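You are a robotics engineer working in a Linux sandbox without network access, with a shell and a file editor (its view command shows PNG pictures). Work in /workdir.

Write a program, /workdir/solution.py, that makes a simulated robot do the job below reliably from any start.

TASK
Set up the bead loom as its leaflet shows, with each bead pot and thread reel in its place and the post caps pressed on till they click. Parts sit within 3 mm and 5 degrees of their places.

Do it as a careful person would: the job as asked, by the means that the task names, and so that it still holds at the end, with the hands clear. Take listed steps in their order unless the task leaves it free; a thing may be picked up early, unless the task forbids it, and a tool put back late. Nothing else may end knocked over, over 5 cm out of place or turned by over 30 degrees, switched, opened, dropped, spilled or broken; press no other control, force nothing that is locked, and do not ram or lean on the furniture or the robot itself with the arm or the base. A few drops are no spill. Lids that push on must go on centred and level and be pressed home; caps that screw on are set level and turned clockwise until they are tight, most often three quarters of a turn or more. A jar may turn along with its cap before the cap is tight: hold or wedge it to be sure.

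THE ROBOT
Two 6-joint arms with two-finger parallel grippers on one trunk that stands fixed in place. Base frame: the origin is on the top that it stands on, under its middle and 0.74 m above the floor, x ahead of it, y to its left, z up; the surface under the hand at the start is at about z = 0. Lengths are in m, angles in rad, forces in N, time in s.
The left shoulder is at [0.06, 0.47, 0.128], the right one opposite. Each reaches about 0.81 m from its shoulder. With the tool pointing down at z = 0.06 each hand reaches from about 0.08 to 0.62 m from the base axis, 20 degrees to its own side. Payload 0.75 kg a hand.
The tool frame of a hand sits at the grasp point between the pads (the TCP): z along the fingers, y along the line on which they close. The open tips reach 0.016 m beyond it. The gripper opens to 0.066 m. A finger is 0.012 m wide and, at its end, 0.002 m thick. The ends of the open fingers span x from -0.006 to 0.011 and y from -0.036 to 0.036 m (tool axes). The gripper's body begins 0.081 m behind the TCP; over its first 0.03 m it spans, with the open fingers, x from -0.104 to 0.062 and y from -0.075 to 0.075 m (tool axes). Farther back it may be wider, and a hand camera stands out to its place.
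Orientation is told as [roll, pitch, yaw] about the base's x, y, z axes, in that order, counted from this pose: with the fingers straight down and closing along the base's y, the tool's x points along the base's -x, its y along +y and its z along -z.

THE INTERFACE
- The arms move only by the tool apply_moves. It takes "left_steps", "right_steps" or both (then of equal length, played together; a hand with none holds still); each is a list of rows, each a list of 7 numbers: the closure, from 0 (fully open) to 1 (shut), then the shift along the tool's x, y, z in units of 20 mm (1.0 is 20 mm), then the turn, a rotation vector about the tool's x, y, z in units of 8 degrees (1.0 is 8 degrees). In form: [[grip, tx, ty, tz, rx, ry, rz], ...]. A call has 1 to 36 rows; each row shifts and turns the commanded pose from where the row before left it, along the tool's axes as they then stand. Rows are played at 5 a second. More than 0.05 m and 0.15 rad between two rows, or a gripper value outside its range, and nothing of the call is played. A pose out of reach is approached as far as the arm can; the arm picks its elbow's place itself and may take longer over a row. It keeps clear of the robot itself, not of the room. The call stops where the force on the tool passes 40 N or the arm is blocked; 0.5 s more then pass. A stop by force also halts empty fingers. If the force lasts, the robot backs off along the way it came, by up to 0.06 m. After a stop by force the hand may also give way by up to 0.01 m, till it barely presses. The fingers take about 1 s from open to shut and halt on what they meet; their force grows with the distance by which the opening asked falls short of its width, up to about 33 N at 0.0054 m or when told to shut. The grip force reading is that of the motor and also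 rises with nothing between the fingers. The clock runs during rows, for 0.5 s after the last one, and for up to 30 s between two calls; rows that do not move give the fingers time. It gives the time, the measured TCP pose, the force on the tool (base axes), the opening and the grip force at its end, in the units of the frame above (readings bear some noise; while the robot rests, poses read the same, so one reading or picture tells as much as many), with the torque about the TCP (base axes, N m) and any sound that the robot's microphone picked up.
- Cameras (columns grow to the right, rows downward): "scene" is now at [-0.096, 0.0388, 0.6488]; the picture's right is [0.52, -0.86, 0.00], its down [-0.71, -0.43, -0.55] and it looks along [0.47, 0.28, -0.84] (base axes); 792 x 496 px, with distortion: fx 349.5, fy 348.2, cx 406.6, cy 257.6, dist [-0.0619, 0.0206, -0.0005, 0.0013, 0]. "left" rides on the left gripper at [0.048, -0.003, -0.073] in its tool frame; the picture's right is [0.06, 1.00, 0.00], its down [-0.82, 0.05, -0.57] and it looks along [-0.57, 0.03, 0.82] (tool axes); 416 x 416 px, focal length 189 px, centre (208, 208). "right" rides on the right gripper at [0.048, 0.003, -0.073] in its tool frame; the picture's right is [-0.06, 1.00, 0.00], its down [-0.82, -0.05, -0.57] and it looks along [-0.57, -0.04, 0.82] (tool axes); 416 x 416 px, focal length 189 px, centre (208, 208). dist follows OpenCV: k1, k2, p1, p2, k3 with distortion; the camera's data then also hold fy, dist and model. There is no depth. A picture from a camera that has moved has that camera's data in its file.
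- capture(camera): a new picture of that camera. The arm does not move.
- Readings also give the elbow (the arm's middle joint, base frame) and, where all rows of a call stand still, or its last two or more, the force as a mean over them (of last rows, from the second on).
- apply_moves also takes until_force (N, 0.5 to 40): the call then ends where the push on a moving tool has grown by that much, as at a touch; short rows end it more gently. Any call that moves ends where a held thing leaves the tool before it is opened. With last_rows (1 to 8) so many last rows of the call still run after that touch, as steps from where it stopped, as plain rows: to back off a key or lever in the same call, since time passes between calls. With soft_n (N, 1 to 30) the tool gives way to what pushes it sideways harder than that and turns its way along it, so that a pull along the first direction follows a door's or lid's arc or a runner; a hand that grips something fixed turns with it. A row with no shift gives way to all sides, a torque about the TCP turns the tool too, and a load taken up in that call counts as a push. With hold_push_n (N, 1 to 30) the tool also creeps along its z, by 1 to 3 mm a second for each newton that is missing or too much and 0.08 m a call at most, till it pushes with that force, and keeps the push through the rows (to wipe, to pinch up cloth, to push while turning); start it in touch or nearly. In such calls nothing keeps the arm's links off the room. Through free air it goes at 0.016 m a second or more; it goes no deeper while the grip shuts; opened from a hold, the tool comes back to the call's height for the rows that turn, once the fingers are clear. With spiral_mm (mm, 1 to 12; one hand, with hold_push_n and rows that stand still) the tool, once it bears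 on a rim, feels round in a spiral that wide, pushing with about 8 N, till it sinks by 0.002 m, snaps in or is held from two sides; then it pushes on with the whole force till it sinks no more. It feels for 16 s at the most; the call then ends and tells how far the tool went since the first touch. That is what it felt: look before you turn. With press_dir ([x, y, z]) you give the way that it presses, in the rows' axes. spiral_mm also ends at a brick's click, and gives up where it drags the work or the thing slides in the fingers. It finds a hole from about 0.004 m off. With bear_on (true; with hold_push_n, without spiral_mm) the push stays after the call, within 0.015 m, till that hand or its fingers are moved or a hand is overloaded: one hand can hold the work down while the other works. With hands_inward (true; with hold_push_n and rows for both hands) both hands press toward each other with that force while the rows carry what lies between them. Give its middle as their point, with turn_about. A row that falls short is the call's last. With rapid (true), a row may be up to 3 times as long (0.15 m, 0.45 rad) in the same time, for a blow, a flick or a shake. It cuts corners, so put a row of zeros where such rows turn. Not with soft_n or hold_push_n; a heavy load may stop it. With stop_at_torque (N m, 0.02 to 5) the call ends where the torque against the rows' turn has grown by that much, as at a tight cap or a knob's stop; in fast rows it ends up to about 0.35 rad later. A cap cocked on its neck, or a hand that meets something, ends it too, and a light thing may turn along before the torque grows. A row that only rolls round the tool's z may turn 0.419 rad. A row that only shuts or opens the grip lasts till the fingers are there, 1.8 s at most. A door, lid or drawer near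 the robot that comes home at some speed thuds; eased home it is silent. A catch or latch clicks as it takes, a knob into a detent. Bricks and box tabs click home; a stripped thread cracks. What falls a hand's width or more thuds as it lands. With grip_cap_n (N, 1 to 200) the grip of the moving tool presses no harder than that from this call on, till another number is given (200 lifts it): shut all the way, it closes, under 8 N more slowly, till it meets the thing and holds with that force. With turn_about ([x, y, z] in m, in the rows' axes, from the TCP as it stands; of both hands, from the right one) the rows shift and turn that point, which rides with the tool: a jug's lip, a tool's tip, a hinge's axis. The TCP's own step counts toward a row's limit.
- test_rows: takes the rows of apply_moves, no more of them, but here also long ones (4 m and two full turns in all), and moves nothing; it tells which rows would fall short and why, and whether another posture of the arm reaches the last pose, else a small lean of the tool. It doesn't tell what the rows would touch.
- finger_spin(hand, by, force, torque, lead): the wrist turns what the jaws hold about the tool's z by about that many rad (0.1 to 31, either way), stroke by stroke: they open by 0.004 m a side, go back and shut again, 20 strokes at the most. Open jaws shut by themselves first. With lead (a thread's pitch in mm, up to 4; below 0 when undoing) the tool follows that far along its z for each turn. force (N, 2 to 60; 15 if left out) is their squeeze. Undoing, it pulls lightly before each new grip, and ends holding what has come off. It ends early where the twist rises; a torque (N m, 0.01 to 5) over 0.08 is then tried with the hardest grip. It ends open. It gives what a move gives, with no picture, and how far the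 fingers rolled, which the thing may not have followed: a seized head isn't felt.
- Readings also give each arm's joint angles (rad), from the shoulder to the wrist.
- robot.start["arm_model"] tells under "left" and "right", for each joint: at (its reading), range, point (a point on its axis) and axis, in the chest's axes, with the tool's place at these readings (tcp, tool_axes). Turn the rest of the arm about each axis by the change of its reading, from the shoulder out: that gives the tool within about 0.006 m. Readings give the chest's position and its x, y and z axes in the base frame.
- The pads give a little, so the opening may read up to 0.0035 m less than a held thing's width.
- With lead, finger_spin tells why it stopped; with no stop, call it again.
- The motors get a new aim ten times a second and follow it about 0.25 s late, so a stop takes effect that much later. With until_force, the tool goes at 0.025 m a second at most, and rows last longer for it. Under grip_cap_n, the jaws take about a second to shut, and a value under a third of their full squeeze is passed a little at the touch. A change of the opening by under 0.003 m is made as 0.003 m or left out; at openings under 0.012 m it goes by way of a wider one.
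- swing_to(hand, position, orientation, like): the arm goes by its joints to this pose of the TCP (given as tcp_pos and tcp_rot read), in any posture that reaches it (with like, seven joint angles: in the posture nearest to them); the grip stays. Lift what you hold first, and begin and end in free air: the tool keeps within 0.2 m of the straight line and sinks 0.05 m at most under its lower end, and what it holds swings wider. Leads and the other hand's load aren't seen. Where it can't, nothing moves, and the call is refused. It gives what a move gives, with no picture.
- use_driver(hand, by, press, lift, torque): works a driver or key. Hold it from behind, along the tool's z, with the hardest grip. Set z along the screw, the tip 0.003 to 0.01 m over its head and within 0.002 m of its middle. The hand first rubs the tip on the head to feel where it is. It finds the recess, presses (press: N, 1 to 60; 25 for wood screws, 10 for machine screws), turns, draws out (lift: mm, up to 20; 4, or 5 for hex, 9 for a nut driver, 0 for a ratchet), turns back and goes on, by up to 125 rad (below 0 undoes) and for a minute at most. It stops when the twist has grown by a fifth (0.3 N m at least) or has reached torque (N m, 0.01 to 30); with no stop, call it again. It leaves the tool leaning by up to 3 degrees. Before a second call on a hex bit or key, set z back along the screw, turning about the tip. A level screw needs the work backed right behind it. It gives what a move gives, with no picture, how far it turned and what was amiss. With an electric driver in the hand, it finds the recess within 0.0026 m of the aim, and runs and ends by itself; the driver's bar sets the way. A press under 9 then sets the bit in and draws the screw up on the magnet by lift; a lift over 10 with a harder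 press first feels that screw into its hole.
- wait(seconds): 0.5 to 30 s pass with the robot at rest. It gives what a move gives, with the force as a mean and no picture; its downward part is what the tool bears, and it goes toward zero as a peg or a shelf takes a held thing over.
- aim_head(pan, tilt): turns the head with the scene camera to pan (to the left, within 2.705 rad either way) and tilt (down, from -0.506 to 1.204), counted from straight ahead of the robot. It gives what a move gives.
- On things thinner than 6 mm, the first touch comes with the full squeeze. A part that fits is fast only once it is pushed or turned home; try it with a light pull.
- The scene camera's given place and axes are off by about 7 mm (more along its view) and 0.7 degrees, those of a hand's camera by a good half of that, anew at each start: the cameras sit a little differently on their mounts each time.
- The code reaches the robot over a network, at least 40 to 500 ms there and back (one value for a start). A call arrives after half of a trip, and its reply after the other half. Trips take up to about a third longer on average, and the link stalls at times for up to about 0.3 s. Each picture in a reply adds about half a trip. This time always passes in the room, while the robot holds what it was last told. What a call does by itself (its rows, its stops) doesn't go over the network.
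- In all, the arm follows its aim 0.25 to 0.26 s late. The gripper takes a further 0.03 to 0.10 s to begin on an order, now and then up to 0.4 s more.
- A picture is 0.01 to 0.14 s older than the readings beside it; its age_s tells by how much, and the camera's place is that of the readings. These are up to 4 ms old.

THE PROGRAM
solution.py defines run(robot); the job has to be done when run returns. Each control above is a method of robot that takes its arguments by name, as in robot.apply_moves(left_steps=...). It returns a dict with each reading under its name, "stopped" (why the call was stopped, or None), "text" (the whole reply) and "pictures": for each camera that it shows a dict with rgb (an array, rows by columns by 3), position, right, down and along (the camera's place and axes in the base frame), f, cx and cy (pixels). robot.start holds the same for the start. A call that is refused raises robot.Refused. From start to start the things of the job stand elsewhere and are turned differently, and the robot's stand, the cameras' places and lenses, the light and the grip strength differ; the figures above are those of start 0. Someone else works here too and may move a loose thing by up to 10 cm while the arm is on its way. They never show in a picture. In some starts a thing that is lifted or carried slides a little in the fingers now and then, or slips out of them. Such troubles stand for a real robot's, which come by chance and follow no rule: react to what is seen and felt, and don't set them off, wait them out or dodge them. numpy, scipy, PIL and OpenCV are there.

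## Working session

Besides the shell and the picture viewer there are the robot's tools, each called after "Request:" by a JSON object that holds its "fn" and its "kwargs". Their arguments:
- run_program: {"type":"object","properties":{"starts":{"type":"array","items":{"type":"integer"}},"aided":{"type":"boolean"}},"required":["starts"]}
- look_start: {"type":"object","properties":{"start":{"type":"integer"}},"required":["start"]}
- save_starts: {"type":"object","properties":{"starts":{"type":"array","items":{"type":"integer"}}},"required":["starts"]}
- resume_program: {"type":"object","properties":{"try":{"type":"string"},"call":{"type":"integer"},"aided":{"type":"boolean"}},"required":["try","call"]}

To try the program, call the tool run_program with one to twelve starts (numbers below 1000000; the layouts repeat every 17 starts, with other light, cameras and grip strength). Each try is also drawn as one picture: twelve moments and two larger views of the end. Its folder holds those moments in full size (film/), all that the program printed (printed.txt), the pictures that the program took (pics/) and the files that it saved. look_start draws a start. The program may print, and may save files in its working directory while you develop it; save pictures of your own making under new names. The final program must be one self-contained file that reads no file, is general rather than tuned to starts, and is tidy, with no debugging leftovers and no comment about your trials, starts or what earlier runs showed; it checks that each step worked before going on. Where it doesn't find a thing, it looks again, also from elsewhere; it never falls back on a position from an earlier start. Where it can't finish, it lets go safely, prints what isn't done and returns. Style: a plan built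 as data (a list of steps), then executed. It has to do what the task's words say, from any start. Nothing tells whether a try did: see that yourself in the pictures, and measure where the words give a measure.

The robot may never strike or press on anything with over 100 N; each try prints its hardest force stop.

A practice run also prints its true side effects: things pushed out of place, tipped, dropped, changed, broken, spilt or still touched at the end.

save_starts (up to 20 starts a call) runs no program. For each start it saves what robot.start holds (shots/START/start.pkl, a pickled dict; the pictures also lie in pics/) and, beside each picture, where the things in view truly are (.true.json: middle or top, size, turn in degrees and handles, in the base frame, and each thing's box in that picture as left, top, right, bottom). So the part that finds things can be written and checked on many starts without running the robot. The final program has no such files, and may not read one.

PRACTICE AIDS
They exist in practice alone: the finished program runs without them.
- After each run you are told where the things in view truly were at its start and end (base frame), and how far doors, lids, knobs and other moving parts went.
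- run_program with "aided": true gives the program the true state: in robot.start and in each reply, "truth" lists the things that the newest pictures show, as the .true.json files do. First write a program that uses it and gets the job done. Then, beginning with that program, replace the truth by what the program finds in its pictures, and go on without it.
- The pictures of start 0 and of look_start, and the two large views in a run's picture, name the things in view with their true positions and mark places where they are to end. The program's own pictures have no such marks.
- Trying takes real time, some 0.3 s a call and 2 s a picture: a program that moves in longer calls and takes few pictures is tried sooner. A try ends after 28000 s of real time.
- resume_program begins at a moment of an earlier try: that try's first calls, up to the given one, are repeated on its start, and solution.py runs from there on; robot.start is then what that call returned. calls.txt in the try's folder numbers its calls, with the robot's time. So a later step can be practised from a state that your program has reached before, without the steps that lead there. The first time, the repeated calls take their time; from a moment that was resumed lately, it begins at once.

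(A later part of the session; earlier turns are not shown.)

```bash
cd /workdir; cat src/d_finder.py src/e_arm.py
```

```text
# ---------------------------------------------------------------- finding things

WORK_AREA = np.array([[-0.08, -0.45], [0.68, 0.68]])


@dataclass(eq=False)
class Sighting(Body):
    colour: float = 0.0
    support: float = 0.0
    seen: float = 0.0

    @property
    def merit(self):
        return self.support * np.sqrt(self.colour)

    @property
    def passable(self):
        """Whether it will do where the thing was expected; glare may have washed its colours out."""
        return self.support > 0.45 and self.support * self.colour ** 0.3 > 0.36

    @property
    def evidence(self):
        """Among sightings of one thing, it is greatest for the plainest pose that explains the most edges."""
        odd = (np.abs(self.pose[2, :3]).max() < 0.999) + (self.at[2] - self.rise > 0.008) + (self.pose[2, 2] < 0.7) / 2
        return (self.support - 0.45) * self.seen * np.sqrt(self.colour) * 0.85 ** odd


def spun(pose, angle):
    return nudged(pose, np.r_[0, 0, 0, 0, 0, angle])


class Finder:
    """Finds things that lie on a level surface in one view: colours propose places, edges confirm them."""

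    def __init__(self, view, known=()):
        self.view, self.known = view, list(known)
        self.tones = np.log(cv2.GaussianBlur(view.rgb.astype(np.float32), (0, 0), 0.7) + DARK_FLOOR) @ TO_TONES.T
        self.tones -= self._table_tones()
        self._maps = {}

    def _table_tones(self):
        """The table's own tone at each pixel, which follows shadows and patches of sun."""
        view, small = self.view, self.tones[2::4, 2::4]
        rows, columns = np.mgrid[2:view.size[1]:4, 2:view.size[0]:4]
        pixels = np.stack([columns, rows], -1).reshape(-1, 2)
        spots = view.on_level(pixels, 0)[:, :2]
        bare = view.shows(pixels, 0) & ((spots > WORK_AREA[0]) & (spots < WORK_AREA[1])).all(1)
        bare &= cast_rays(view, view.rays(pixels), self.known)[3] < 0
        bare = bare.reshape(rows.shape) & (small[..., 1] + small[..., 2] > 0.05)
        local = np.median(small[bare] if bare.sum() > 50 else small.reshape(-1, 3), 0) + np.zeros_like(small)
        for spread, blur in (((0.5, 0.06, 0.08), 10), ((0.3, 0.04, 0.05), 5), ((0.2, 0.03, 0.04), 3)):
            weight = (bare * np.exp(-0.5 * (((small - local) / spread) ** 2).sum(2)))[..., None].astype(np.float32)
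            total = cv2.GaussianBlur(weight, (0, 0), blur)[..., None] + 0.01
            local = (cv2.GaussianBlur(small * weight, (0, 0), blur) + 0.01 * local) / total
        return cv2.resize(local, tuple(view.size.tolist()))

    def paint_map(self, paint):
        """How much each pixel looks like a paint, from 0 to 1; what is out of sight counts as 0.3."""
        if paint not in self._maps:
            like = 0
            for *tone, red, yellow in (PAINTS[paint], *GLARE.get(paint, ())):
                off = (self.tones - np.float32(tone)) / np.float32([0.33, red, yellow])
                off[..., 0] = np.maximum(-off[..., 0], 2 * off[..., 0]) if paint == "table" else np.maximum(-0.65 * off[..., 0], off[..., 0])
                like = np.maximum(like, np.exp(-0.5 * np.maximum((off * off).sum(2) - 1.5, 0)))
            if paint not in ("table", "pine"):
                like *= like / (like + self.paint_map("table") + 1e-6)
            like[self.view.hidden > 0] = 0.3
            self._maps[paint] = like
        return self._maps[paint]

    def likeness(self, paint, pixels):
        """The paint's map at a table of pixels."""
        return np.vstack([cv2.remap(self.paint_map(paint), rows, None, cv2.INTER_NEAREST, borderValue=0.3)
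                          for rows in np.array_split(pixels.astype(np.float32), 1 + len(pixels) // 30000)])

    def colour_match(self, body, places):
        """How well the colours on and around the body would suit it with its middle at each of the places nearby."""
        view, eye, half = self.view, self.view.pose[:3, 3], body.kind.half
        step = max(half.min() / 2.6, length(half) / 16)
        ticks = np.arange(-length(half) - 2 * step, length(half) + 2.5 * step, step)
        sheet = body.at + np.stack(np.meshgrid(ticks, ticks), -1).reshape(-1, 2) @ np.linalg.svd((body.at - eye)[None])[2][1:]
        _, _, paints, owner = cast_rays(view, unit(sheet - eye), [body])
        hit = (owner == 0).reshape(len(ticks), -1).astype(np.uint8)
        around = (cv2.dilate(hit, np.ones((5, 5))) > cv2.dilate(hit, cv2.getStructuringElement(cv2.MORPH_CROSS, (3, 3)))).ravel()
        offsets, middles = np.float32(view.project(sheet) - view.project(body.at)), np.float32(view.project(places))
        scale = np.float32((body.at - eye) @ view.pose[:3, 2] / ((places - eye) @ view.pose[:3, 2]))

        def mean(paint, marks):
            marks = offsets[marks][::1 + marks.sum() // 40]
            return self.likeness(PAINT_NAMES[paint], middles[:, None] + scale[:, None, None] * marks).mean(1)
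        shown, counts = np.unique(paints[owner == 0], return_counts=True)
        if not len(shown) or not around.any():
            return np.zeros(len(places))
        inside = counts ** 0.7 @ [mean(paint, (paints == paint) & (owner == 0)) for paint in shown] / (counts ** 0.7).sum()
        return inside * (1 - 0.7 * mean(shown[counts.argmax()], around))

    def confirm(self, kind, pose, shift, swing, others=()):
        """The best fit of the kind's outline within about `shift` and `swing` of the pose."""
        view, body = self.view, Sighting(kind, pose)
        camera, others = view.pose, [*self.known, *others]
        pixel, radius = length(pose[:3, 3] - camera[:3, 3]) / view.focal[0], length(kind.half)

        def model(values):
            return camera, [nudged(pose, np.r_[values[:2], 0, 0, 0, values[2]])]
        values, step = np.zeros(3), max(1.5 * pixel, shift / 6)
        for reach, angle in ((shift, swing), (step, step / radius))[:1 + (step > 2.5 * pixel)]:
            step = max(1.5 * pixel, reach / 6)
            trials = lattice(values, v0=(reach, step), v1=(reach, step), v2=(min(angle, swing), step / radius))
            values = trials[search(view, [body], others, model, trials, round(max(step / pixel / 1.5, 1))).argmax()]
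        fit = refine(view, [body], others, model, values, [0.02, 0.02, 0.3 if swing else 1e-4], (3, 2, 1.5), values)
        return self._rate(body, fit, 15)

    def settle(self, sighting, tilt=1e-4):
        """Fits a sighting again with its height free too, which takes up the error in the camera's height."""
        camera, pose = self.view.pose, sighting.pose
        spreads = [0.003, 0.003, 0.004, tilt, tilt, 1e-4 if sighting.kind.round and abs(pose[2, 2]) > 0.9 else 0.06]
        return self._rate(sighting, locate(self.view, [sighting], self.known, lambda values: (camera, [nudged(pose, values)]), spreads, 0.3), 25)

    def _rate(self, sighting, fit, least):
        """Sets a sighting's scores; colours count only as far as known things leave it in sight."""
        rays = unit(sighting.filling(0.8) - self.view.pose[:3, 3])
        alone, among = ((cast_rays(self.view, rays, [sighting, *others])[3] == 0).sum() for others in ([], self.known))
        sighting.support, sighting.seen = fit.support[0] * (fit.seen[0] > least), fit.seen[0]
        sighting.colour = self.colour_match(sighting, sighting.at[None])[0] * min(2 * among / max(alone, 1), 1)
        return sighting

    def _places(self, kind, rest, level, step, near, within):
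        """Places on a grid, in view, where the picture has one of the kind's main colours."""
        view, height = self.view, kind.standing(0, 0, 0, rest)[2, 3]
        spots = np.mgrid[WORK_AREA[0, 0]:WORK_AREA[1, 0]:step, WORK_AREA[0, 1]:WORK_AREA[1, 1]:step].reshape(2, -1).T
        places = np.c_[spots, np.full(len(spots), level + height)]
        keep = view.shows(view.project(places)) & ((places - view.pose[:3, 3]) @ view.pose[:3, 2] > 0.03)
        places = places[keep if near is None else keep & (np.linalg.norm(spots - near[:2], axis=1) < within)]
        if not len(places):
            return places
        pixels = view.project(places[:, None] + np.vstack([np.eye(3), -np.eye(3)]) * [2 * step, 2 * step, 0.7 * height])
        return places[np.max([self.likeness(solid.paint, pixels).max(1) for solid in kind.solids[:2]], 0) > 0.35]

    def find(self, kind, most, rest=np.eye(3), near=None, within=0.0, level=0.0, yaws=None):
        """Sightings of the kind from up to `most` proposals, the best first."""
        half, stands = np.abs(rest[:2]) @ kind.half, abs(rest[2, 2]) > 0.9
        period = 0 if kind.round and stands else kind.period if stands else 2 * np.pi
        swing = 0.7 * half.min() / length(half) if period else 0
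        turns = np.arange(0, period, np.pi / 2 if half.max() < 1.3 * half.min() else np.pi) if period and not yaws else [0]
        yaws = yaws or (np.linspace(0, period, int(np.ceil(period / swing)), endpoint=False) if period else [0.0])
        places = self._places(kind, rest, level, min(0.4 * half.min(), 0.012), near, within)
        rays = unit(places - self.view.pose[:3, 3])
        tiles = np.floor(rays[:, :2] / 0.2) @ [100, 1]
        scores = np.zeros((len(places), len(yaws)))
        for tile, (number, yaw) in itertools.product(np.unique(tiles), enumerate(yaws)):
            mine = places[tiles == tile]
            scores[tiles == tile, number] = self.colour_match(Body(kind, kind.standing(*mine[:, :2].mean(0), yaw, rest, level)), mine)
        found = []
        while len(found) < most and len(places) and scores.max() > 0.28:
            best, number = np.unravel_index(scores.argmax(), scores.shape)
            pose = kind.standing(*places[best, :2], yaws[number], rest, level)
            found.append(max((self.confirm(kind, spun(pose, angle), 0.8 * half.min(), 0.7 * swing) for angle in turns),
                             key=lambda sighting: sighting.merit))
            scores[np.linalg.norm(places - places[best], axis=1) < 1.2 * half.min()] = 0
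            if found[-1].merit > 0.6:
                scores[(np.abs(carry(inverse(found[-1].pose), places)) < kind.half + half.min()).all(1)] = 0
                scores[cast_rays(self.view, rays, found[-1:])[3] == 0] = 0
        return sorted(found, key=lambda sighting: -sighting.merit)

    def find_fallen(self, kind, lead=None):
        """Sightings of the kind any way up, on the table or on the loom, and near the lead if there is one; they may lean."""
        rough = [sighting for rest in kind.rests for level in (0, 0.022) for sighting in self.find(kind, 3, rest, lead and lead.at, 0.05, level)]
        rough += [self.confirm(kind, lead.pose, 0.01, 0.2)] if lead else []
        return [self.settle(Sighting(kind, sighting.pose), tilt) for sighting in rough if sighting.merit > 0.2 for tilt in (1e-4, 0.15)]

    def find_leaflets(self):
        """Sightings of leaflets, the best first; they may reach far out of the picture."""
        found = [self.confirm(LEAFLET, rough.pose @ upright(0, along), 0.06, 0.05)
                 for rough in self.find(LEAFLET, 5, yaws=[-0.15, 0, 0.15]) for along in np.linspace(-0.2, 0.2, 5)]
        return sorted((leaflet for leaflet in found if leaflet.support > 0.24), key=lambda leaflet: -leaflet.support)

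    def find_loom(self):
        """The loom's base, wherever it lies: its look from above proposes poses."""
        cell, (low, high) = 0.0025, WORK_AREA
        grid = np.moveaxis(np.mgrid[low[0] - 0.1:high[0]:cell, low[1]:high[1] + 0.1:cell], 0, -1)
        pixels = self.view.project(np.dstack([grid, np.full(grid.shape[:2], 2 * LOOM.half[2])])).astype(np.float32)
        grey = np.log(self.view.rgb.astype(np.float32) + DARK_FLOOR) @ TO_TONES[0]

        def detail(image):
            return np.clip(cv2.GaussianBlur(image, (0, 0), 1) - cv2.GaussianBlur(image, (0, 0), 4), -0.2, 0.2)
        above = detail(cv2.remap(grey, pixels, None, cv2.INTER_LINEAR, borderMode=cv2.BORDER_REPLICATE))
        proposals = []
        for yaw in np.radians(np.arange(0, 360, 3)):
            look = np.zeros((161, 161), np.float32)
            for prism in (prism for solid in LOOM.solids for prism in (solid, *solid.hollows)):
                corners = np.int32(16 * (80 + carry(upright(0, 0, 0, yaw), prism.corners)[:, 1::-1] / cell))
                cv2.fillConvexPoly(look, cv2.convexHull(corners), PAINTS[prism.paint or "pine"][0], shift=4)
            _, score, _, (column, row) = cv2.minMaxLoc(cv2.matchTemplate(above, detail(look), cv2.TM_CCORR))
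            proposals.append((score, LOOM.standing(*grid[row + 80, column + 80], yaw)))
        proposals.sort(key=lambda proposal: -proposal[0])
        return max((self.confirm(LOOM, spun(pose, angle), 0.008, 0.04) for _, pose in proposals[:3] for angle in (0, np.pi)),
                   key=lambda sighting: sighting.support)


# ---------------------------------------------------------------- the robot

SIDES = ("left", "right")
TOOL_DOWN = np.diag([-1.0, 1.0, -1.0])
WIDEST = 0.066
NEAREST_WALL = 0.58     # the y that the room's left wall is taken to have until it has been seen
BIAS_STEP = np.array([0.003, 0.003, 0.004, 0.01, 0.01, 0.01])
ROW_SHIFT, ROW_TURN, ROWS_A_CALL = 0.02, np.radians(8), 36


class Setback(Exception):
    """Something did not go as planned; the step may be tried again."""


def about_y(angle):
    return turn([0, angle, 0])


def about_z(angle):
    return turn([0, 0, angle])


class Chain:
    """An arm's kinematics. Its angles: waist, upper arm (from upright), elbow's bend, forearm roll, wrist pitch, tool roll."""
    WAIST_INWARD, WAIST_OUTWARD = 1.3, 0.6

    def __init__(self, start, side):
        model = start["arm_model"][side]
        points = np.array([*model["point"], model["tcp"]])[[1, 3, 5, 7]]
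        self.shoulder = points[0] + start["chest position"]
        self.upper, self.fore, self.hand = np.linalg.norm(np.diff(points, axis=0), axis=1)
        waist = sorted(np.sign(self.shoulder[1]) * np.array([-self.WAIST_INWARD, self.WAIST_OUTWARD]))
        self.limits = np.array([waist, (-1.2, 1.33), (0.42, 2.75), (-1.4, 1.4), (0.25, 2.1), (-2.93, 2.93)])

    def angles(self, pose):
        x, y, z = pose[:3, 3] - self.hand * pose[:3, 2] - self.shoulder
        cosine = (x * x + y * y + z * z - self.upper ** 2 - self.fore ** 2) / (2 * self.upper * self.fore)
        waist, bend = math.atan2(y, x), math.acos(max(-1.0, min(1.0, cosine)))
        upper = math.atan2(math.hypot(x, y), z) - math.atan2(self.fore * math.sin(bend), self.upper + self.fore * math.cos(bend))
        wrist = (about_z(waist) @ about_y(upper + bend)).T @ pose[:3, :3]
        return np.array([waist, upper, bend, math.atan2(wrist[1, 2], wrist[0, 2]),
                         math.acos(max(-1.0, min(1.0, wrist[2, 2]))), math.atan2(wrist[2, 1], -wrist[2, 0])])

    def joints(self, angles):
        """The places of the shoulder, the elbow and the wrist, and the tool's pose."""
        waist, upper, bend, roll, pitch, spin = angles
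        forearm = about_z(waist) @ about_y(upper + bend)
        elbow = self.shoulder + self.upper * (about_z(waist) @ about_y(upper))[:, 2]
        wrist = elbow + self.fore * forearm[:, 2]
        tool = forearm @ about_z(roll) @ about_y(pitch) @ about_z(spin)
        return self.shoulder, elbow, wrist, frame(tool, wrist + self.hand * tool[:, 2])

    def pose(self, angles):
        return self.joints(angles)[3]

    def leftmost(self, angles):
        """The greatest y that the wrist or the upper arm comes to; the latter runs 0.2 rad behind the line to the elbow."""
        waist, upper, bend = angles[:3]
        corner = self.upper * math.sin(upper - 0.2) * math.sin(waist) + 0.068 * math.cos(waist) + 0.015 * abs(math.sin(waist))
        wrist = (self.upper * math.sin(upper) + self.fore * math.sin(upper + bend)) * math.sin(waist) + 0.05
        return self.shoulder[1] + max(corner, wrist)


class Calibration:
    """A Kalman filter over what the readings leave unknown: joint offsets, flex, camera mounts and the loom's pose."""
    ARM = {"offsets": [0.025] * 5 + [0.05], "mount": [0.004] * 3 + [0.005] * 3, "flex": [0.0007] * 3 + [0.003] * 3}

    def __init__(self):
        spreads = {(side, name): spread for side in SIDES for name, spread in self.ARM.items()}
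        spreads.update(scene=[0.005, 0.005, 0.01, 0.009, 0.009, 0.009], loom=[0.02, 0.02, 0.05])
        ends = np.cumsum([len(spread) for spread in spreads.values()])
        self.slots = {name: slice(end - len(spread), end) for (name, spread), end in zip(spreads.items(), ends)}
        self.first = np.concatenate(list(spreads.values())) ** 2
        self.state, self.spread = np.zeros(len(self.first)), np.diag(self.first)

    def __getitem__(self, name):
        return self.state[self.slots[name]]

    @property
    def belief(self):
        return self.state.copy(), self.spread.copy()

    @belief.setter
    def belief(self, belief):
        self.state, self.spread = (part.copy() for part in belief)

    def loom_pose(self):
        return LOOM.standing(*self["loom"])

    def fade(self, name, kept):
        """Keeps only a share of what is known of some unknowns."""
        slot = self.slots[name]
        self.spread[slot] *= kept
        self.spread[:, slot] *= kept
        self.spread[slot, slot] += np.diag(self.first[slot]) * (1 - kept ** 2)
        if name != "loom":
            self.state[slot] *= kept

    def loosen(self, name, spreads):
        """Allows for a change in some unknowns."""
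        self.spread[self.slots[name], self.slots[name]] += np.diag(np.square(spreads))

    def learn(self, view, bodies, others, predict):
        """Takes a view in, and tells how much of the bodies' outline it bears out.

        `predict` gives the camera's pose and that of the first body, which carries the rest."""
        state, (camera, pose) = self.state, predict()
        slopes = []
        for step in np.eye(len(state)) * 1e-5:
            self.state = state + step
            slopes.append(np.r_[difference(predict()[0], camera), difference(predict()[1], pose)] / 1e-5)
        slope = np.array(slopes).T
        prior = slope @ self.spread @ slope.T + np.eye(12) * 1e-10
        riders = [inverse(bodies[0].pose) @ body.pose for body in bodies]

        def model(values):
            return nudged(camera, values[:6]), [nudged(pose, values[6:]) @ rider for rider in riders]
        fit = locate(view, bodies, others, model, prior, trust=0.15)
        gain = self.spread @ slope.T @ np.linalg.inv(prior)
        spread = self.spread - gain @ (prior - fit.spread) @ gain.T
        self.belief = state + gain @ fit.values, (spread + spread.T) / 2
        return fit.support @ fit.seen / max(fit.seen.sum(), 100)


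class Arm:
    """Moves one arm and looks through its camera, in true poses as far as the calibration knows them."""

    def __init__(self, robot, side, calibration):
        self.robot, self.side, self.calibration = robot, side, calibration
        self.chain, self.reply = Chain(robot.start, side), robot.start
        self.aim, self.wish, self.aim_known = self.reading, self.reading, False     # as commanded, and as meant to be read
        self.heading, self.closure = np.zeros(6), 0.0
        self.told_mount = inverse(self.reading) @ View(robot.start["pictures"][side]).told_pose
        self.bias, self.sounds, self.wall = np.zeros(6), [], NEAREST_WALL

    @property
    def reading(self):
        rotation = Rotation.from_euler("xyz", self.reply[self.side + "_tcp_rot"]).as_matrix()
        return frame(rotation @ TOOL_DOWN, self.reply[self.side + "_tcp_pos"])

    @property
    def width(self):
        return self.reply[self.side + "_width"]

    @property
    def force(self):
        return self.reply[self.side + "_contact_force"]

    @property
    def pose(self):
        return self.true_of(self.reading)

    @property
    def target(self):
        return self.true_of(self.wish)

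    @property
    def mount(self):
        return nudged(self.told_mount, self.calibration[self.side, "mount"])

    def true_of(self, reading):
        pose = self.chain.pose(self.chain.angles(reading) + self.calibration[self.side, "offsets"])
        return nudged(pose, self.calibration[self.side, "flex"])

    def reading_for(self, pose):
        angles = self.chain.angles(nudged(pose, -self.calibration[self.side, "flex"]))
        return self.chain.pose(angles - self.calibration[self.side, "offsets"])

    def margin(self, pose):
        """How far the joints stay from their limits at the pose; below zero where it is out of reach."""
        angles, limits = self.chain.angles(pose), self.chain.limits
        read = angles - self.calibration[self.side, "offsets"]
        return min((read - limits[:, 0]).min(), (limits[:, 1] - read).min(), 6 * (self.wall - self.chain.leftmost(angles)))

    def _take(self, reply):
        self.reply = reply
        self.sounds += [str(reply["heard"])] if reply.get("heard") else []
        short = any("out of reach" in name for name in reply)
        if short or reply["stopped"]:
            self._lose_aim()
        return "out of reach" if short else reply["stopped"]

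    def _lose_aim(self):
        self.aim, self.wish, self.aim_known = self.reading, self.reading, False

    def _play(self, aims, may_stop=False, **options):
        rows = []
        for aim in aims:
            start, step = self.aim, difference(aim, self.aim)
            count = int(np.ceil(max(length(step[:3]) / 0.048, length(step[3:]) / 0.145, 1e-6)))
            for number in range(count):
                after = nudged(start, step * (number + 1) / count)
                row, self.aim = inverse(self.aim) @ after, after
                rows.append([float(value) for value in (self.closure, *row[:3, 3] / ROW_SHIFT, *turn_vector(row[:3, :3]) / ROW_TURN)])
            self.calibration.fade((self.side, "flex"), np.exp(-length(step[:3]) / 0.4 - length(step[3:]) / 2.8))
        for first in range(0, len(rows), ROWS_A_CALL):
            trouble = self._take(self.robot.apply_moves(**{self.side + "_steps": rows[first:first + ROWS_A_CALL]}, **options))
            if trouble and not may_stop:
                raise Setback(f"the {self.side} arm stopped: {trouble}")
            if trouble:
                return

    def _aim_for(self, wish):
        """The command that makes up for the shoulder's and the elbow's sag, which is greater when they lift."""
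        angles = self.chain.angles(wish)
        self.heading, self.wish = np.clip(self.heading + (angles - self.chain.angles(self.wish)) / 0.003, -1, 1), wish
        lever, lifting = np.sin(angles[1]), (1 - self.heading) / 2
        return self.chain.pose(angles - [0, 0.002 + 0.007 * lever + (0.025 + 0.009 * lever) * lifting[1], 0.016 * lifting[2] - 0.003, 0, 0, 0])

    def follow(self, *legs, **options):
        """Goes straight from pose to pose; a leg is a pose and the length of its rows."""
        aims = []
        for pose, pace in legs:
            start, step = self.wish, difference(self.reading_for(pose), self.wish)
            count = int(np.ceil(max(length(step[:3]) / pace, length(step[3:]) / 0.14, 1e-6)))
            aims += [self._aim_for(nudged(start, step * (number + 1) / count)) for number in range(count)]
        self._play(aims, **options)

    def creep(self, *stages):
        """Goes slowly through the poses; after each, it aims off by as much as the joints have lagged."""
        for pose in stages:
            self.follow((nudged(pose, self.bias), 0.0035))
            log("  creep", mm(difference(self.pose, pose)), "bias", mm(self.bias))  #D
            if self.pose[2, 3] > pose[2, 3] + 0.007:
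                raise Setback(f"the {self.side} hand has come down on something")
            self.bias = self.bias + 0.8 * np.clip(difference(pose, self.pose), -BIAS_STEP, BIAS_STEP)

    def press(self, newtons, way, rows=6, **options):
        """Pushes along `way` with a held force."""
        self._play([self.aim] * rows, may_stop=True, hold_push_n=newtons,
                   press_dir=[float(value) for value in self.pose[:3, :3].T @ way], **options)
        self._lose_aim()

    def touch(self, way, newtons):
        """Goes along `way` till the push has grown by so much, and gives way again."""
        self._play([shifted(self.aim, way * share) for share in np.linspace(0, 1, 1 + int(np.ceil(length(way) / 0.002)))[1:]],
                   may_stop=True, until_force=newtons)
        self._lose_aim()

    def swing(self, reading):
        """Gives the arm an absolute command, which it goes to by its joints."""
        angles = Rotation.from_matrix(reading[:3, :3] @ TOOL_DOWN).as_euler("xyz")
        with contextlib.suppress(self.robot.Refused):
            reply = self.robot.swing_to(hand=self.side, position=reading[:3, 3].tolist(), orientation=angles.tolist(),
                                        like=list(self.reply[self.side + "_joint angles"]))
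            self.aim, self.wish, self.aim_known = reading, reading, True
            self._take(reply)

    def anchor(self):
        """In free air, makes the command known again."""
        self.bias = np.zeros(6)
        if not self.aim_known:
            self._lose_aim()
            self.swing(self.reading)

    def set_opening(self, opening):
        """The opening that the next rows ask for."""
        self.closure = float(np.clip(1 - opening / WIDEST, 0, 1))

    def grip(self, opening):
        self.set_opening(opening)
        self._play([self.aim] * 2, may_stop=True)

    def look(self, picture=None):
        """A view from the hand, with the fingers masked, and a function that tells the tool's pose in it."""
        view = View(picture or self.robot.capture(camera=self.side)["pictures"][self.side])
        reading = view.told_pose @ inverse(self.told_mount)
        view.pose = self.mount
        for side, finger in zip(BOTH, fingers(self.width)):
            root = (np.array([[29, 5.5, -48], [29, 65, -48], [29, 5.5, -64], [-26, 7, -54], [-26, 7, -72]]) * MM
                    + [0, self.width / 2, 0]) * [1, side, 1]
            mask = np.zeros_like(view.hidden)
            for corners in (np.vstack([finger.corners, root[3:]]), root):
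                cv2.fillConvexPoly(mask, cv2.convexHull(np.int32(view.project(corners))), 1)
            view.hidden |= np.maximum.accumulate(mask[:, ::side], 1)[:, ::side]
        view.hidden = cv2.dilate(view.hidden, np.ones((5, 5), np.uint8))
        view.pose = self.true_of(reading) @ self.mount
        return view, lambda: self.true_of(reading)

    def learn_mount(self, picture):
        """Finds where the camera sits on the hand from the fingers' outline."""
        view, place = View(picture), upright(0, 0, 1)
        view.hidden[235:] = 1
        hand = Body(Kind("fingers", (0, 0, 0), fingers(self.width)), place)
        before = self.calibration.belief
        if self.calibration.learn(view, [hand], [], lambda: (place @ self.mount, place)) < 0.4:
            self.calibration.belief = before
```

```bash
cd /workdir; cat src/f_room.py
```

```text
# ---------------------------------------------------------------- what stands in the way

CARRY_HEIGHT = 0.125
TOUCH_COST = 30.0       # of a hold in which the hand would touch something


@functools.lru_cache(maxsize=None)
def hand_points(opening_mm):
    """Points on the gripper in the tool frame, and the extra room that each should be given."""
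    points = []
    for side, finger in zip(BOTH, fingers(opening_mm * MM)):
        corners = finger.corners.reshape(2, 4, 3)
        rim = np.concatenate([corners, (corners + np.roll(corners, 1, 1)) / 2], 1)
        points += [rim[0] * share + rim[1] * (1 - share) for share in np.linspace(0, 1, 8)]
        points.append(np.array([(x, side * (opening_mm / 2 + y), -55) for x in (-25, 0, 29) for y in (6, 22, 40)]) * MM)
    count = sum(map(len, points))
    points.append(np.array([(x, y, -81) for x in np.linspace(-104, 62, 11) for y in np.linspace(-75, 75, 11)]) * MM)
    points.append(np.array([(x, y, z) for x, z in ((35, -70), (66, -64), (75, -85)) for y in (-22, 0, 22)]) * MM)
    points.append(np.array([(x, y, z) for x in (-104, -20, 62) for y in (-75, 0, 75) for z in (-115, -150)]) * MM)
    points = np.vstack(points)
    return points, np.where(np.arange(len(points)) < count, 0, 0.005)


def headroom(tool, opening):
    """How far the hand could sink before it came too near the table."""
    points, extra = hand_points(round(min(opening, WIDEST) / MM))
    return (points @ tool[2, :3] - 1.5 * extra).min() + tool[2, 3] - 0.0015


@dataclass
class Block:
    """An obstacle: a box, or an upright cylinder where it is round."""
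    pose: np.ndarray
    half: tuple
    round: bool = False

    @staticmethod
    def around(body):
        if body.kind is LEAFLET:
            slope = np.arctan2(*LEAFLET.half[[0, 2]])
            return [Block(body.pose @ frame(about_y(slope)) @ upright(0.02, 0), (0.02, LEAFLET.half[1], length(LEAFLET.half[[0, 2]])))]
        if body.kind.shape in ("loom", "comb", "roller"):
            return [Block(body.pose @ frame(None, solid.middle), np.ptp(solid.corners, axis=0) / 2, bool(solid.hollows))
                    for solid in body.solids]
        return [Block(body.pose, body.kind.half, body.kind.round)]


class Obstacles:
    def __init__(self, blocks):
        self.poses = np.array([block.pose for block in blocks])
        self.halves = np.array([block.half for block in blocks])
        self.round = np.array([block.round for block in blocks])

    def gaps(self, points, extra=0.0):
        """For each obstacle nearby, its distance from the nearest of the points; below zero where they are inside."""
        middle = points.mean(0)
        near = (np.linalg.norm(self.poses[:, :3, 3] - middle, axis=1) - np.linalg.norm(self.halves, axis=1)
                < np.linalg.norm(points - middle, axis=1).max() + 0.05)
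        local = (points - self.poses[near, None, :3, 3]) @ self.poses[near, :3, :3]
        beyond, circular = np.abs(local) - self.halves[near, None], self.round[near]
        beyond[circular, :, 0] = np.linalg.norm(local[circular, :, :2], axis=2) - self.halves[near][circular, :1]
        beyond[circular, :, 1] = -1
        distance = np.linalg.norm(np.maximum(beyond, 0), axis=2) + np.minimum(beyond.max(2), 0)
        return np.r_[(distance - extra).min(1), 0.05]

    def widest_opening(self, tool, width):
        """How far the fingers can open round a part and stay as clear of other things as of the part."""
        def room(opening):
            points, extra = hand_points(round(opening / MM))
            return min(self.gaps(carry(tool, points[extra == 0])).min(), (opening - width) / 2)
        return max(np.arange(WIDEST, width + 0.007, -0.003), key=room, default=WIDEST)

    def crowding(self, tool, opening, floor=0.0):
        """A cost that grows as the hand comes close to things, and steeply where it would touch them."""
        if headroom(tool, opening) < floor:
            return np.inf
        points, extra = hand_points(round(min(opening, WIDEST) / MM))
        gaps = self.gaps(carry(tool, points), extra)
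        return float(2 * (np.maximum(1 - gaps / 0.014, 0) ** 2).sum() + (TOUCH_COST - 3000 * (gaps[gaps < 0.001] - 0.001)).sum())


def fixed_blocks(arms):
    """The walls, the head's pole and the arms' stands."""
    back, side = WORK_AREA[1, 0], arms[0].wall
    blocks = [Block(upright(back + 0.1, 0, 0.3), (0.1, 1, 0.3)), Block(upright(0.3, side + 0.1, 0.3), (1, 0.1, 0.3)),
              Block(upright(0, 0, 0.01), (0.05, 0.05, 0.01), True), Block(frame(about_y(-0.2)), (0.027, 0.027, 0.5), True)]
    for arm in arms:
        x, y, _ = arm.chain.shoulder
        blocks += [Block(upright(x, y, 0.043), (0.117, 0.117, 0.043), True), Block(upright(x, y, 0.09), (0.075, 0.075, 0.09), True)]
    return blocks


def find_wall(finder):
    """The y at which the table's colour ends to the left, or None where the view doesn't show it."""
    view, lines = finder.view, np.arange(0.5, 0.8, 0.004)
    pixels = view.project(np.array([[(x, y, 0) for x in np.arange(0.18, 0.66, 0.01)] for y in lines]))
    warmth = cv2.remap(finder.tones[..., 1] + finder.tones[..., 2], np.float32(pixels), None, cv2.INTER_LINEAR)
    shown = view.shows(pixels)
    both = shown[4:] & shown[:-4]
    drops = [np.median(row[marks]) if marks.sum() > 8 else 0 for row, marks in zip(warmth[:-4] - warmth[4:], both)]
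    return np.average(lines[2:-2], weights=np.greater(drops, 0.6 * max(drops))) if max(drops) > 0.08 else None


def mask_robot(view, arms):
    """Hides the robot's own links in a view from the head."""
    eye = view.pose[:3, 3]
    links = [((0, 0, 0), (0, 0, 0), 0.052), ((0, 0, 0), (-0.09, 0, 0.45), 0.028)]
    for arm in arms:
        shoulder, elbow, wrist, tool = arm.chain.joints(arm.chain.angles(arm.reading))
        foot, palm = shoulder * [1, 1, 0], tool[:3, 3] - 0.1 * tool[:3, 2]
        links += [(foot, foot, 0.105), (foot, shoulder, 0.07), (shoulder, elbow, 0.045), (elbow, wrist, 0.05),
                  (wrist, palm, 0.05), (palm, palm, 0.11), (palm, tool[:3, 3], 0.05)]
    for start, end, radius in links:
        for middle in np.linspace(start, end, 12):
            if (middle - eye) @ view.pose[:3, 2] > radius + 0.05:
                rim = np.c_[disc(2 * radius, sides=16), np.zeros(16)]
                rim = np.vstack([rim, rim[:, [0, 2, 1]], rim[:, [2, 0, 1]]]) if middle[2] > 0 else rim
                cv2.fillConvexPoly(view.hidden, cv2.convexHull(np.int32(view.project(middle + rim))), 1)


def unknown_blocks(finder, known, wall):
    """Columns for whatever a view shows on the table besides the known things."""
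    view, (low, high) = finder.view, WORK_AREA
    explained = view.hidden.copy()
    for solid, body in ((solid, body) for body in known for solid in body.solids):
        cv2.fillConvexPoly(explained, cv2.convexHull(np.int32(view.project(carry(body.pose, solid.corners)))), 1)
    strange = (finder.paint_map("table") < 0.25) & (cv2.dilate(explained, np.ones((11, 11), np.uint8)) == 0)
    strange = cv2.dilate(cv2.morphologyEx(np.uint8(strange), cv2.MORPH_OPEN, np.ones((2, 2), np.uint8)), np.ones((3, 3), np.uint8))
    spots, levels = np.mgrid[0:high[0] - 0.05:0.005, low[1]:wall - 0.04:0.005].reshape(2, -1).T, np.arange(0, 0.11, 0.005)
    columns = view.project(np.c_[spots, np.zeros(len(spots))][:, None] + np.outer(levels, UP)).astype(np.float32)
    heights = np.concatenate([np.cumprod(cv2.remap(strange, rows, None, cv2.INTER_NEAREST), 1).sum(1) * 0.005
                              for rows in np.array_split(columns, 4)])
    tallest = {}
    for spot, height in zip(spots[heights > 0.012], heights[heights > 0.012]):
        key = tuple(np.round(spot / 0.015))
        tallest[key] = max(tallest.get(key, 0), height)
    return [Block(upright(x * 0.015, y * 0.015, height / 2), (0.006, 0.006, height / 2)) for (x, y), height in tallest.items()]


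# ---------------------------------------------------------------- choosing grips

GRIP_POINT = np.array([0.0025, 0, 0.009])       # where the fingers bear on what they hold, in the tool frame
FINGERTIP = np.array([0.0028, 0, 0.0157])
# For each upright shape, the best first: the axis that the fingers close along, the width there, and the spot where they bear,
# as offsets from its middle across that axis and upward; all in mm.
GRIPS = {
    "pot": [("y", 36, 0, 4), ("y", 36, 0, 7)],
    "reel": [("y", 29, 0, 2)],
    "comb": [("x", 21.5, across, 7) for across in (0, -36, 36)],
    "post": [(*side, across, 5) for across in (0, -7, 7) for side in (("y", 21.5), ("x", 25.6))],
    "roller": [("x", 20, 0, -1.6), ("x", 20, 0, 3), ("x", 6.8, -46, 1), ("x", 6.8, 46, 1)],
    "cap": [("y", 29.5, 0, 2.5), ("x", 33.5, 0, 2.5)],
    "peg": [("y", 11, 0, 3.5), ("x", 11, 0, 3.5)],
}
CLOSING = {"y": np.eye(3), "x": about_z(np.pi / 2)}
AXES = np.vstack([np.eye(3), -np.eye(3)])
LEANS = np.radians([0, 12, -12, 24, -24, 36, -36, 48, -48])
TURNING_LEANS = np.radians([0, 24, -24, 42, -42, 48, -48])
ROLLS = (0.0, 0.22, -0.22, 0.44, -0.44, 0.66, -0.66)


@dataclass
class Grip:
    kind: Kind
    axes: np.ndarray    # in the part's frame: across the grip, along its closing line, and upward
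    width: float
    place: np.ndarray   # where the fingers bear, in these axes
    lean: float         # about the closing line
    cost: float
    floor = 0.0         # the height that the hand has to stay above

    @staticmethod
    def all_for(kind, pose):
        """The grips on a part that lies as at the pose."""
        up, table = AXES[(AXES @ pose[2, :3]).argmax()], GRIPS[kind.shape]
        if not kind.turns_from(up):
            return [Grip(kind, CLOSING[axis], width * MM, np.array([across, 0, height]) * MM, lean, 1.5 * ((across, height) != table[0][2:]))
                    for axis, width, across, height in table for lean in LEANS]
        lines = [line for line in AXES if not line @ up and np.abs(line) @ kind.size < WIDEST_PART and not (kind.round and line[2])]
        return [Grip(kind, np.c_[np.cross(line, up), line, up], 2 * np.abs(line) @ kind.half, np.array([np.sign(lean), 0, 1]) * 0.0025, lean, 0)
                for line in lines for lean in TURNING_LEANS]

    @property
    def rise(self):
        return np.abs(self.axes[:, 2]) @ self.kind.half

    @property
    def depth(self):
        """How far the part reaches in between the fingers."""
        return self.rise - self.place[2] + (FINGERTIP - GRIP_POINT)[2]

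    @property
    def rolls(self):
        """The hand may take a part rolled towards one finger if the part is tall enough to swing into line."""
        return ROLLS if self.rise > 0.025 else ROLLS[:1]

    def span(self, roll=0.0):
        """The opening that the part takes up."""
        return self.width * np.cos(roll) + self.depth * np.sin(abs(roll))

    def tool(self, roll=0.0):
        """The tool's pose in the part's frame."""
        rotation, pivot = about_y(self.lean) @ TOOL_DOWN, self.rise - self.depth / 2
        straight = frame(rotation, self.place - pivot * UP - rotation @ GRIP_POINT)
        return frame(self.axes) @ frame(turn([roll, 0, 0]), pivot * UP) @ straight

    def suits(self, rest):
        """Whether it can put the part on the table rolled by `rest` from upright, which must not be a step back."""
        kind = self.kind
        tools = (pose @ self.tool() for pose in like_poses(kind, kind.standing(0, 0, 0, rest)))
        return kind.turns_from(rest[2]) <= kind.turns_from(self.axes[:, 2]) and any(
            tool[2, 2] < -0.55 and headroom(tool, self.width + 0.012) > self.floor for tool in tools)


@dataclass
class Load(Grip):
    """The grip on a part that is in the hand, with the part's pose in the tool frame as it was last seen."""
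    pose: np.ndarray
    askew: bool = False
    floor = -0.02       # it has to be put down even if it has slid up between the fingers

    def tool(self, roll=0.0):
        return inverse(self.pose)

    def body(self, tool):
        return Body(self.kind, tool @ self.pose)


class Poke(Grip):
    """The shut fingers with their lowest point on the middle of the part's top."""

    def __init__(self, kind, lean):
        super().__init__(kind, np.eye(3), 0.0, kind.half * UP, lean, 0.0)

    def tool(self, roll=0.0):
        rotation = about_y(self.lean) @ TOOL_DOWN
        return frame(rotation, self.place - rotation @ (FINGERTIP - [0.0045 * np.sign(self.lean), 0, 0]))


@dataclass
class Hold:
    """One way to have a part in the hand at some pose."""
    cost: float
    arm: Arm = None
    grip: Grip = None
    part: np.ndarray = None         # the part's pose, turned into the one of its like poses that the grip refers to
    roll: float = 0.0

    @property
    def tool(self):
        return self.part @ self.grip.tool(self.roll)


def like_poses(kind, pose):
    """The poses in which the part fills the same space the same way up."""
    if kind.shape == "roller":
        level = upright(*pose[:3, 3], np.arctan2(-pose[0, 1], pose[1, 1]))
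        return [level @ frame(about_z(yaw) @ about_y(roll)) for yaw in (0, np.pi) for roll in np.linspace(-0.6, 0.6, 9)]
    return turns_of(pose, np.pi / 10 if kind.round else kind.period)


def turns_of(pose, step):
    return [pose @ frame(about_z(yaw)) for yaw in np.arange(0, 2 * np.pi - 0.01, step)]


def lift_of(body):
    """The way up from where a part is to where it is carried."""
    return max(CARRY_HEIGHT - body.at[2] + body.rise, 0.04) * UP


def backed(tool, height=CARRY_HEIGHT + 0.016):
    """The tool's pose drawn back along the fingers till it is at the height."""
    return shifted(tool, tool[:3, 2] * max(height - tool[2, 3], 0) / tool[2, 2])


def best_hold(arm, grip, poses, obstacles, rolls=ROLLS[:1], failed=()):
    """The cheapest way for the arm to have the grip on a part at one of the poses; it shuns tool poses that have failed."""
    holds = []
    for roll in rolls:
        local = grip.tool(roll)
        for pose in poses:
            tool = pose @ local
            margin = arm.margin(tool) if tool[2, 2] < -0.4 else 0
            if margin > 0:
                margin = min(margin, arm.margin(shifted(tool, lift_of(Body(grip.kind, pose)))), arm.margin(backed(tool)))
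                cost = (1.2 * max(1 - margin / 0.25, 0) ** 2 + np.abs(arm.chain.angles(tool)) @ [0, 0, 0, 0.6, 0, 0.08]
                        + 2 * np.arccos(min(-tool[2, 2], 1)) ** 2 + (2 + 10 * abs(roll)) * (roll != 0) + grip.cost
                        + sum(2.0 for other in failed if length(difference(tool, other) * [15, 15, 15, 1, 1, 1]) < 0.4))
                if margin > 0:
                    holds.append(Hold(cost, arm, grip, pose, roll))
    best = Hold(np.inf)
    for hold in sorted(holds, key=lambda hold: hold.cost):
        if hold.cost < best.cost:
            floor = min(hold.part[2, 3] - Body(grip.kind, hold.part).rise, 0) + grip.floor
            hold.cost += obstacles.crowding(hold.tool, grip.span(hold.roll) + 0.012, floor)
            best = min(best, hold, key=lambda hold: hold.cost)
    return best
```

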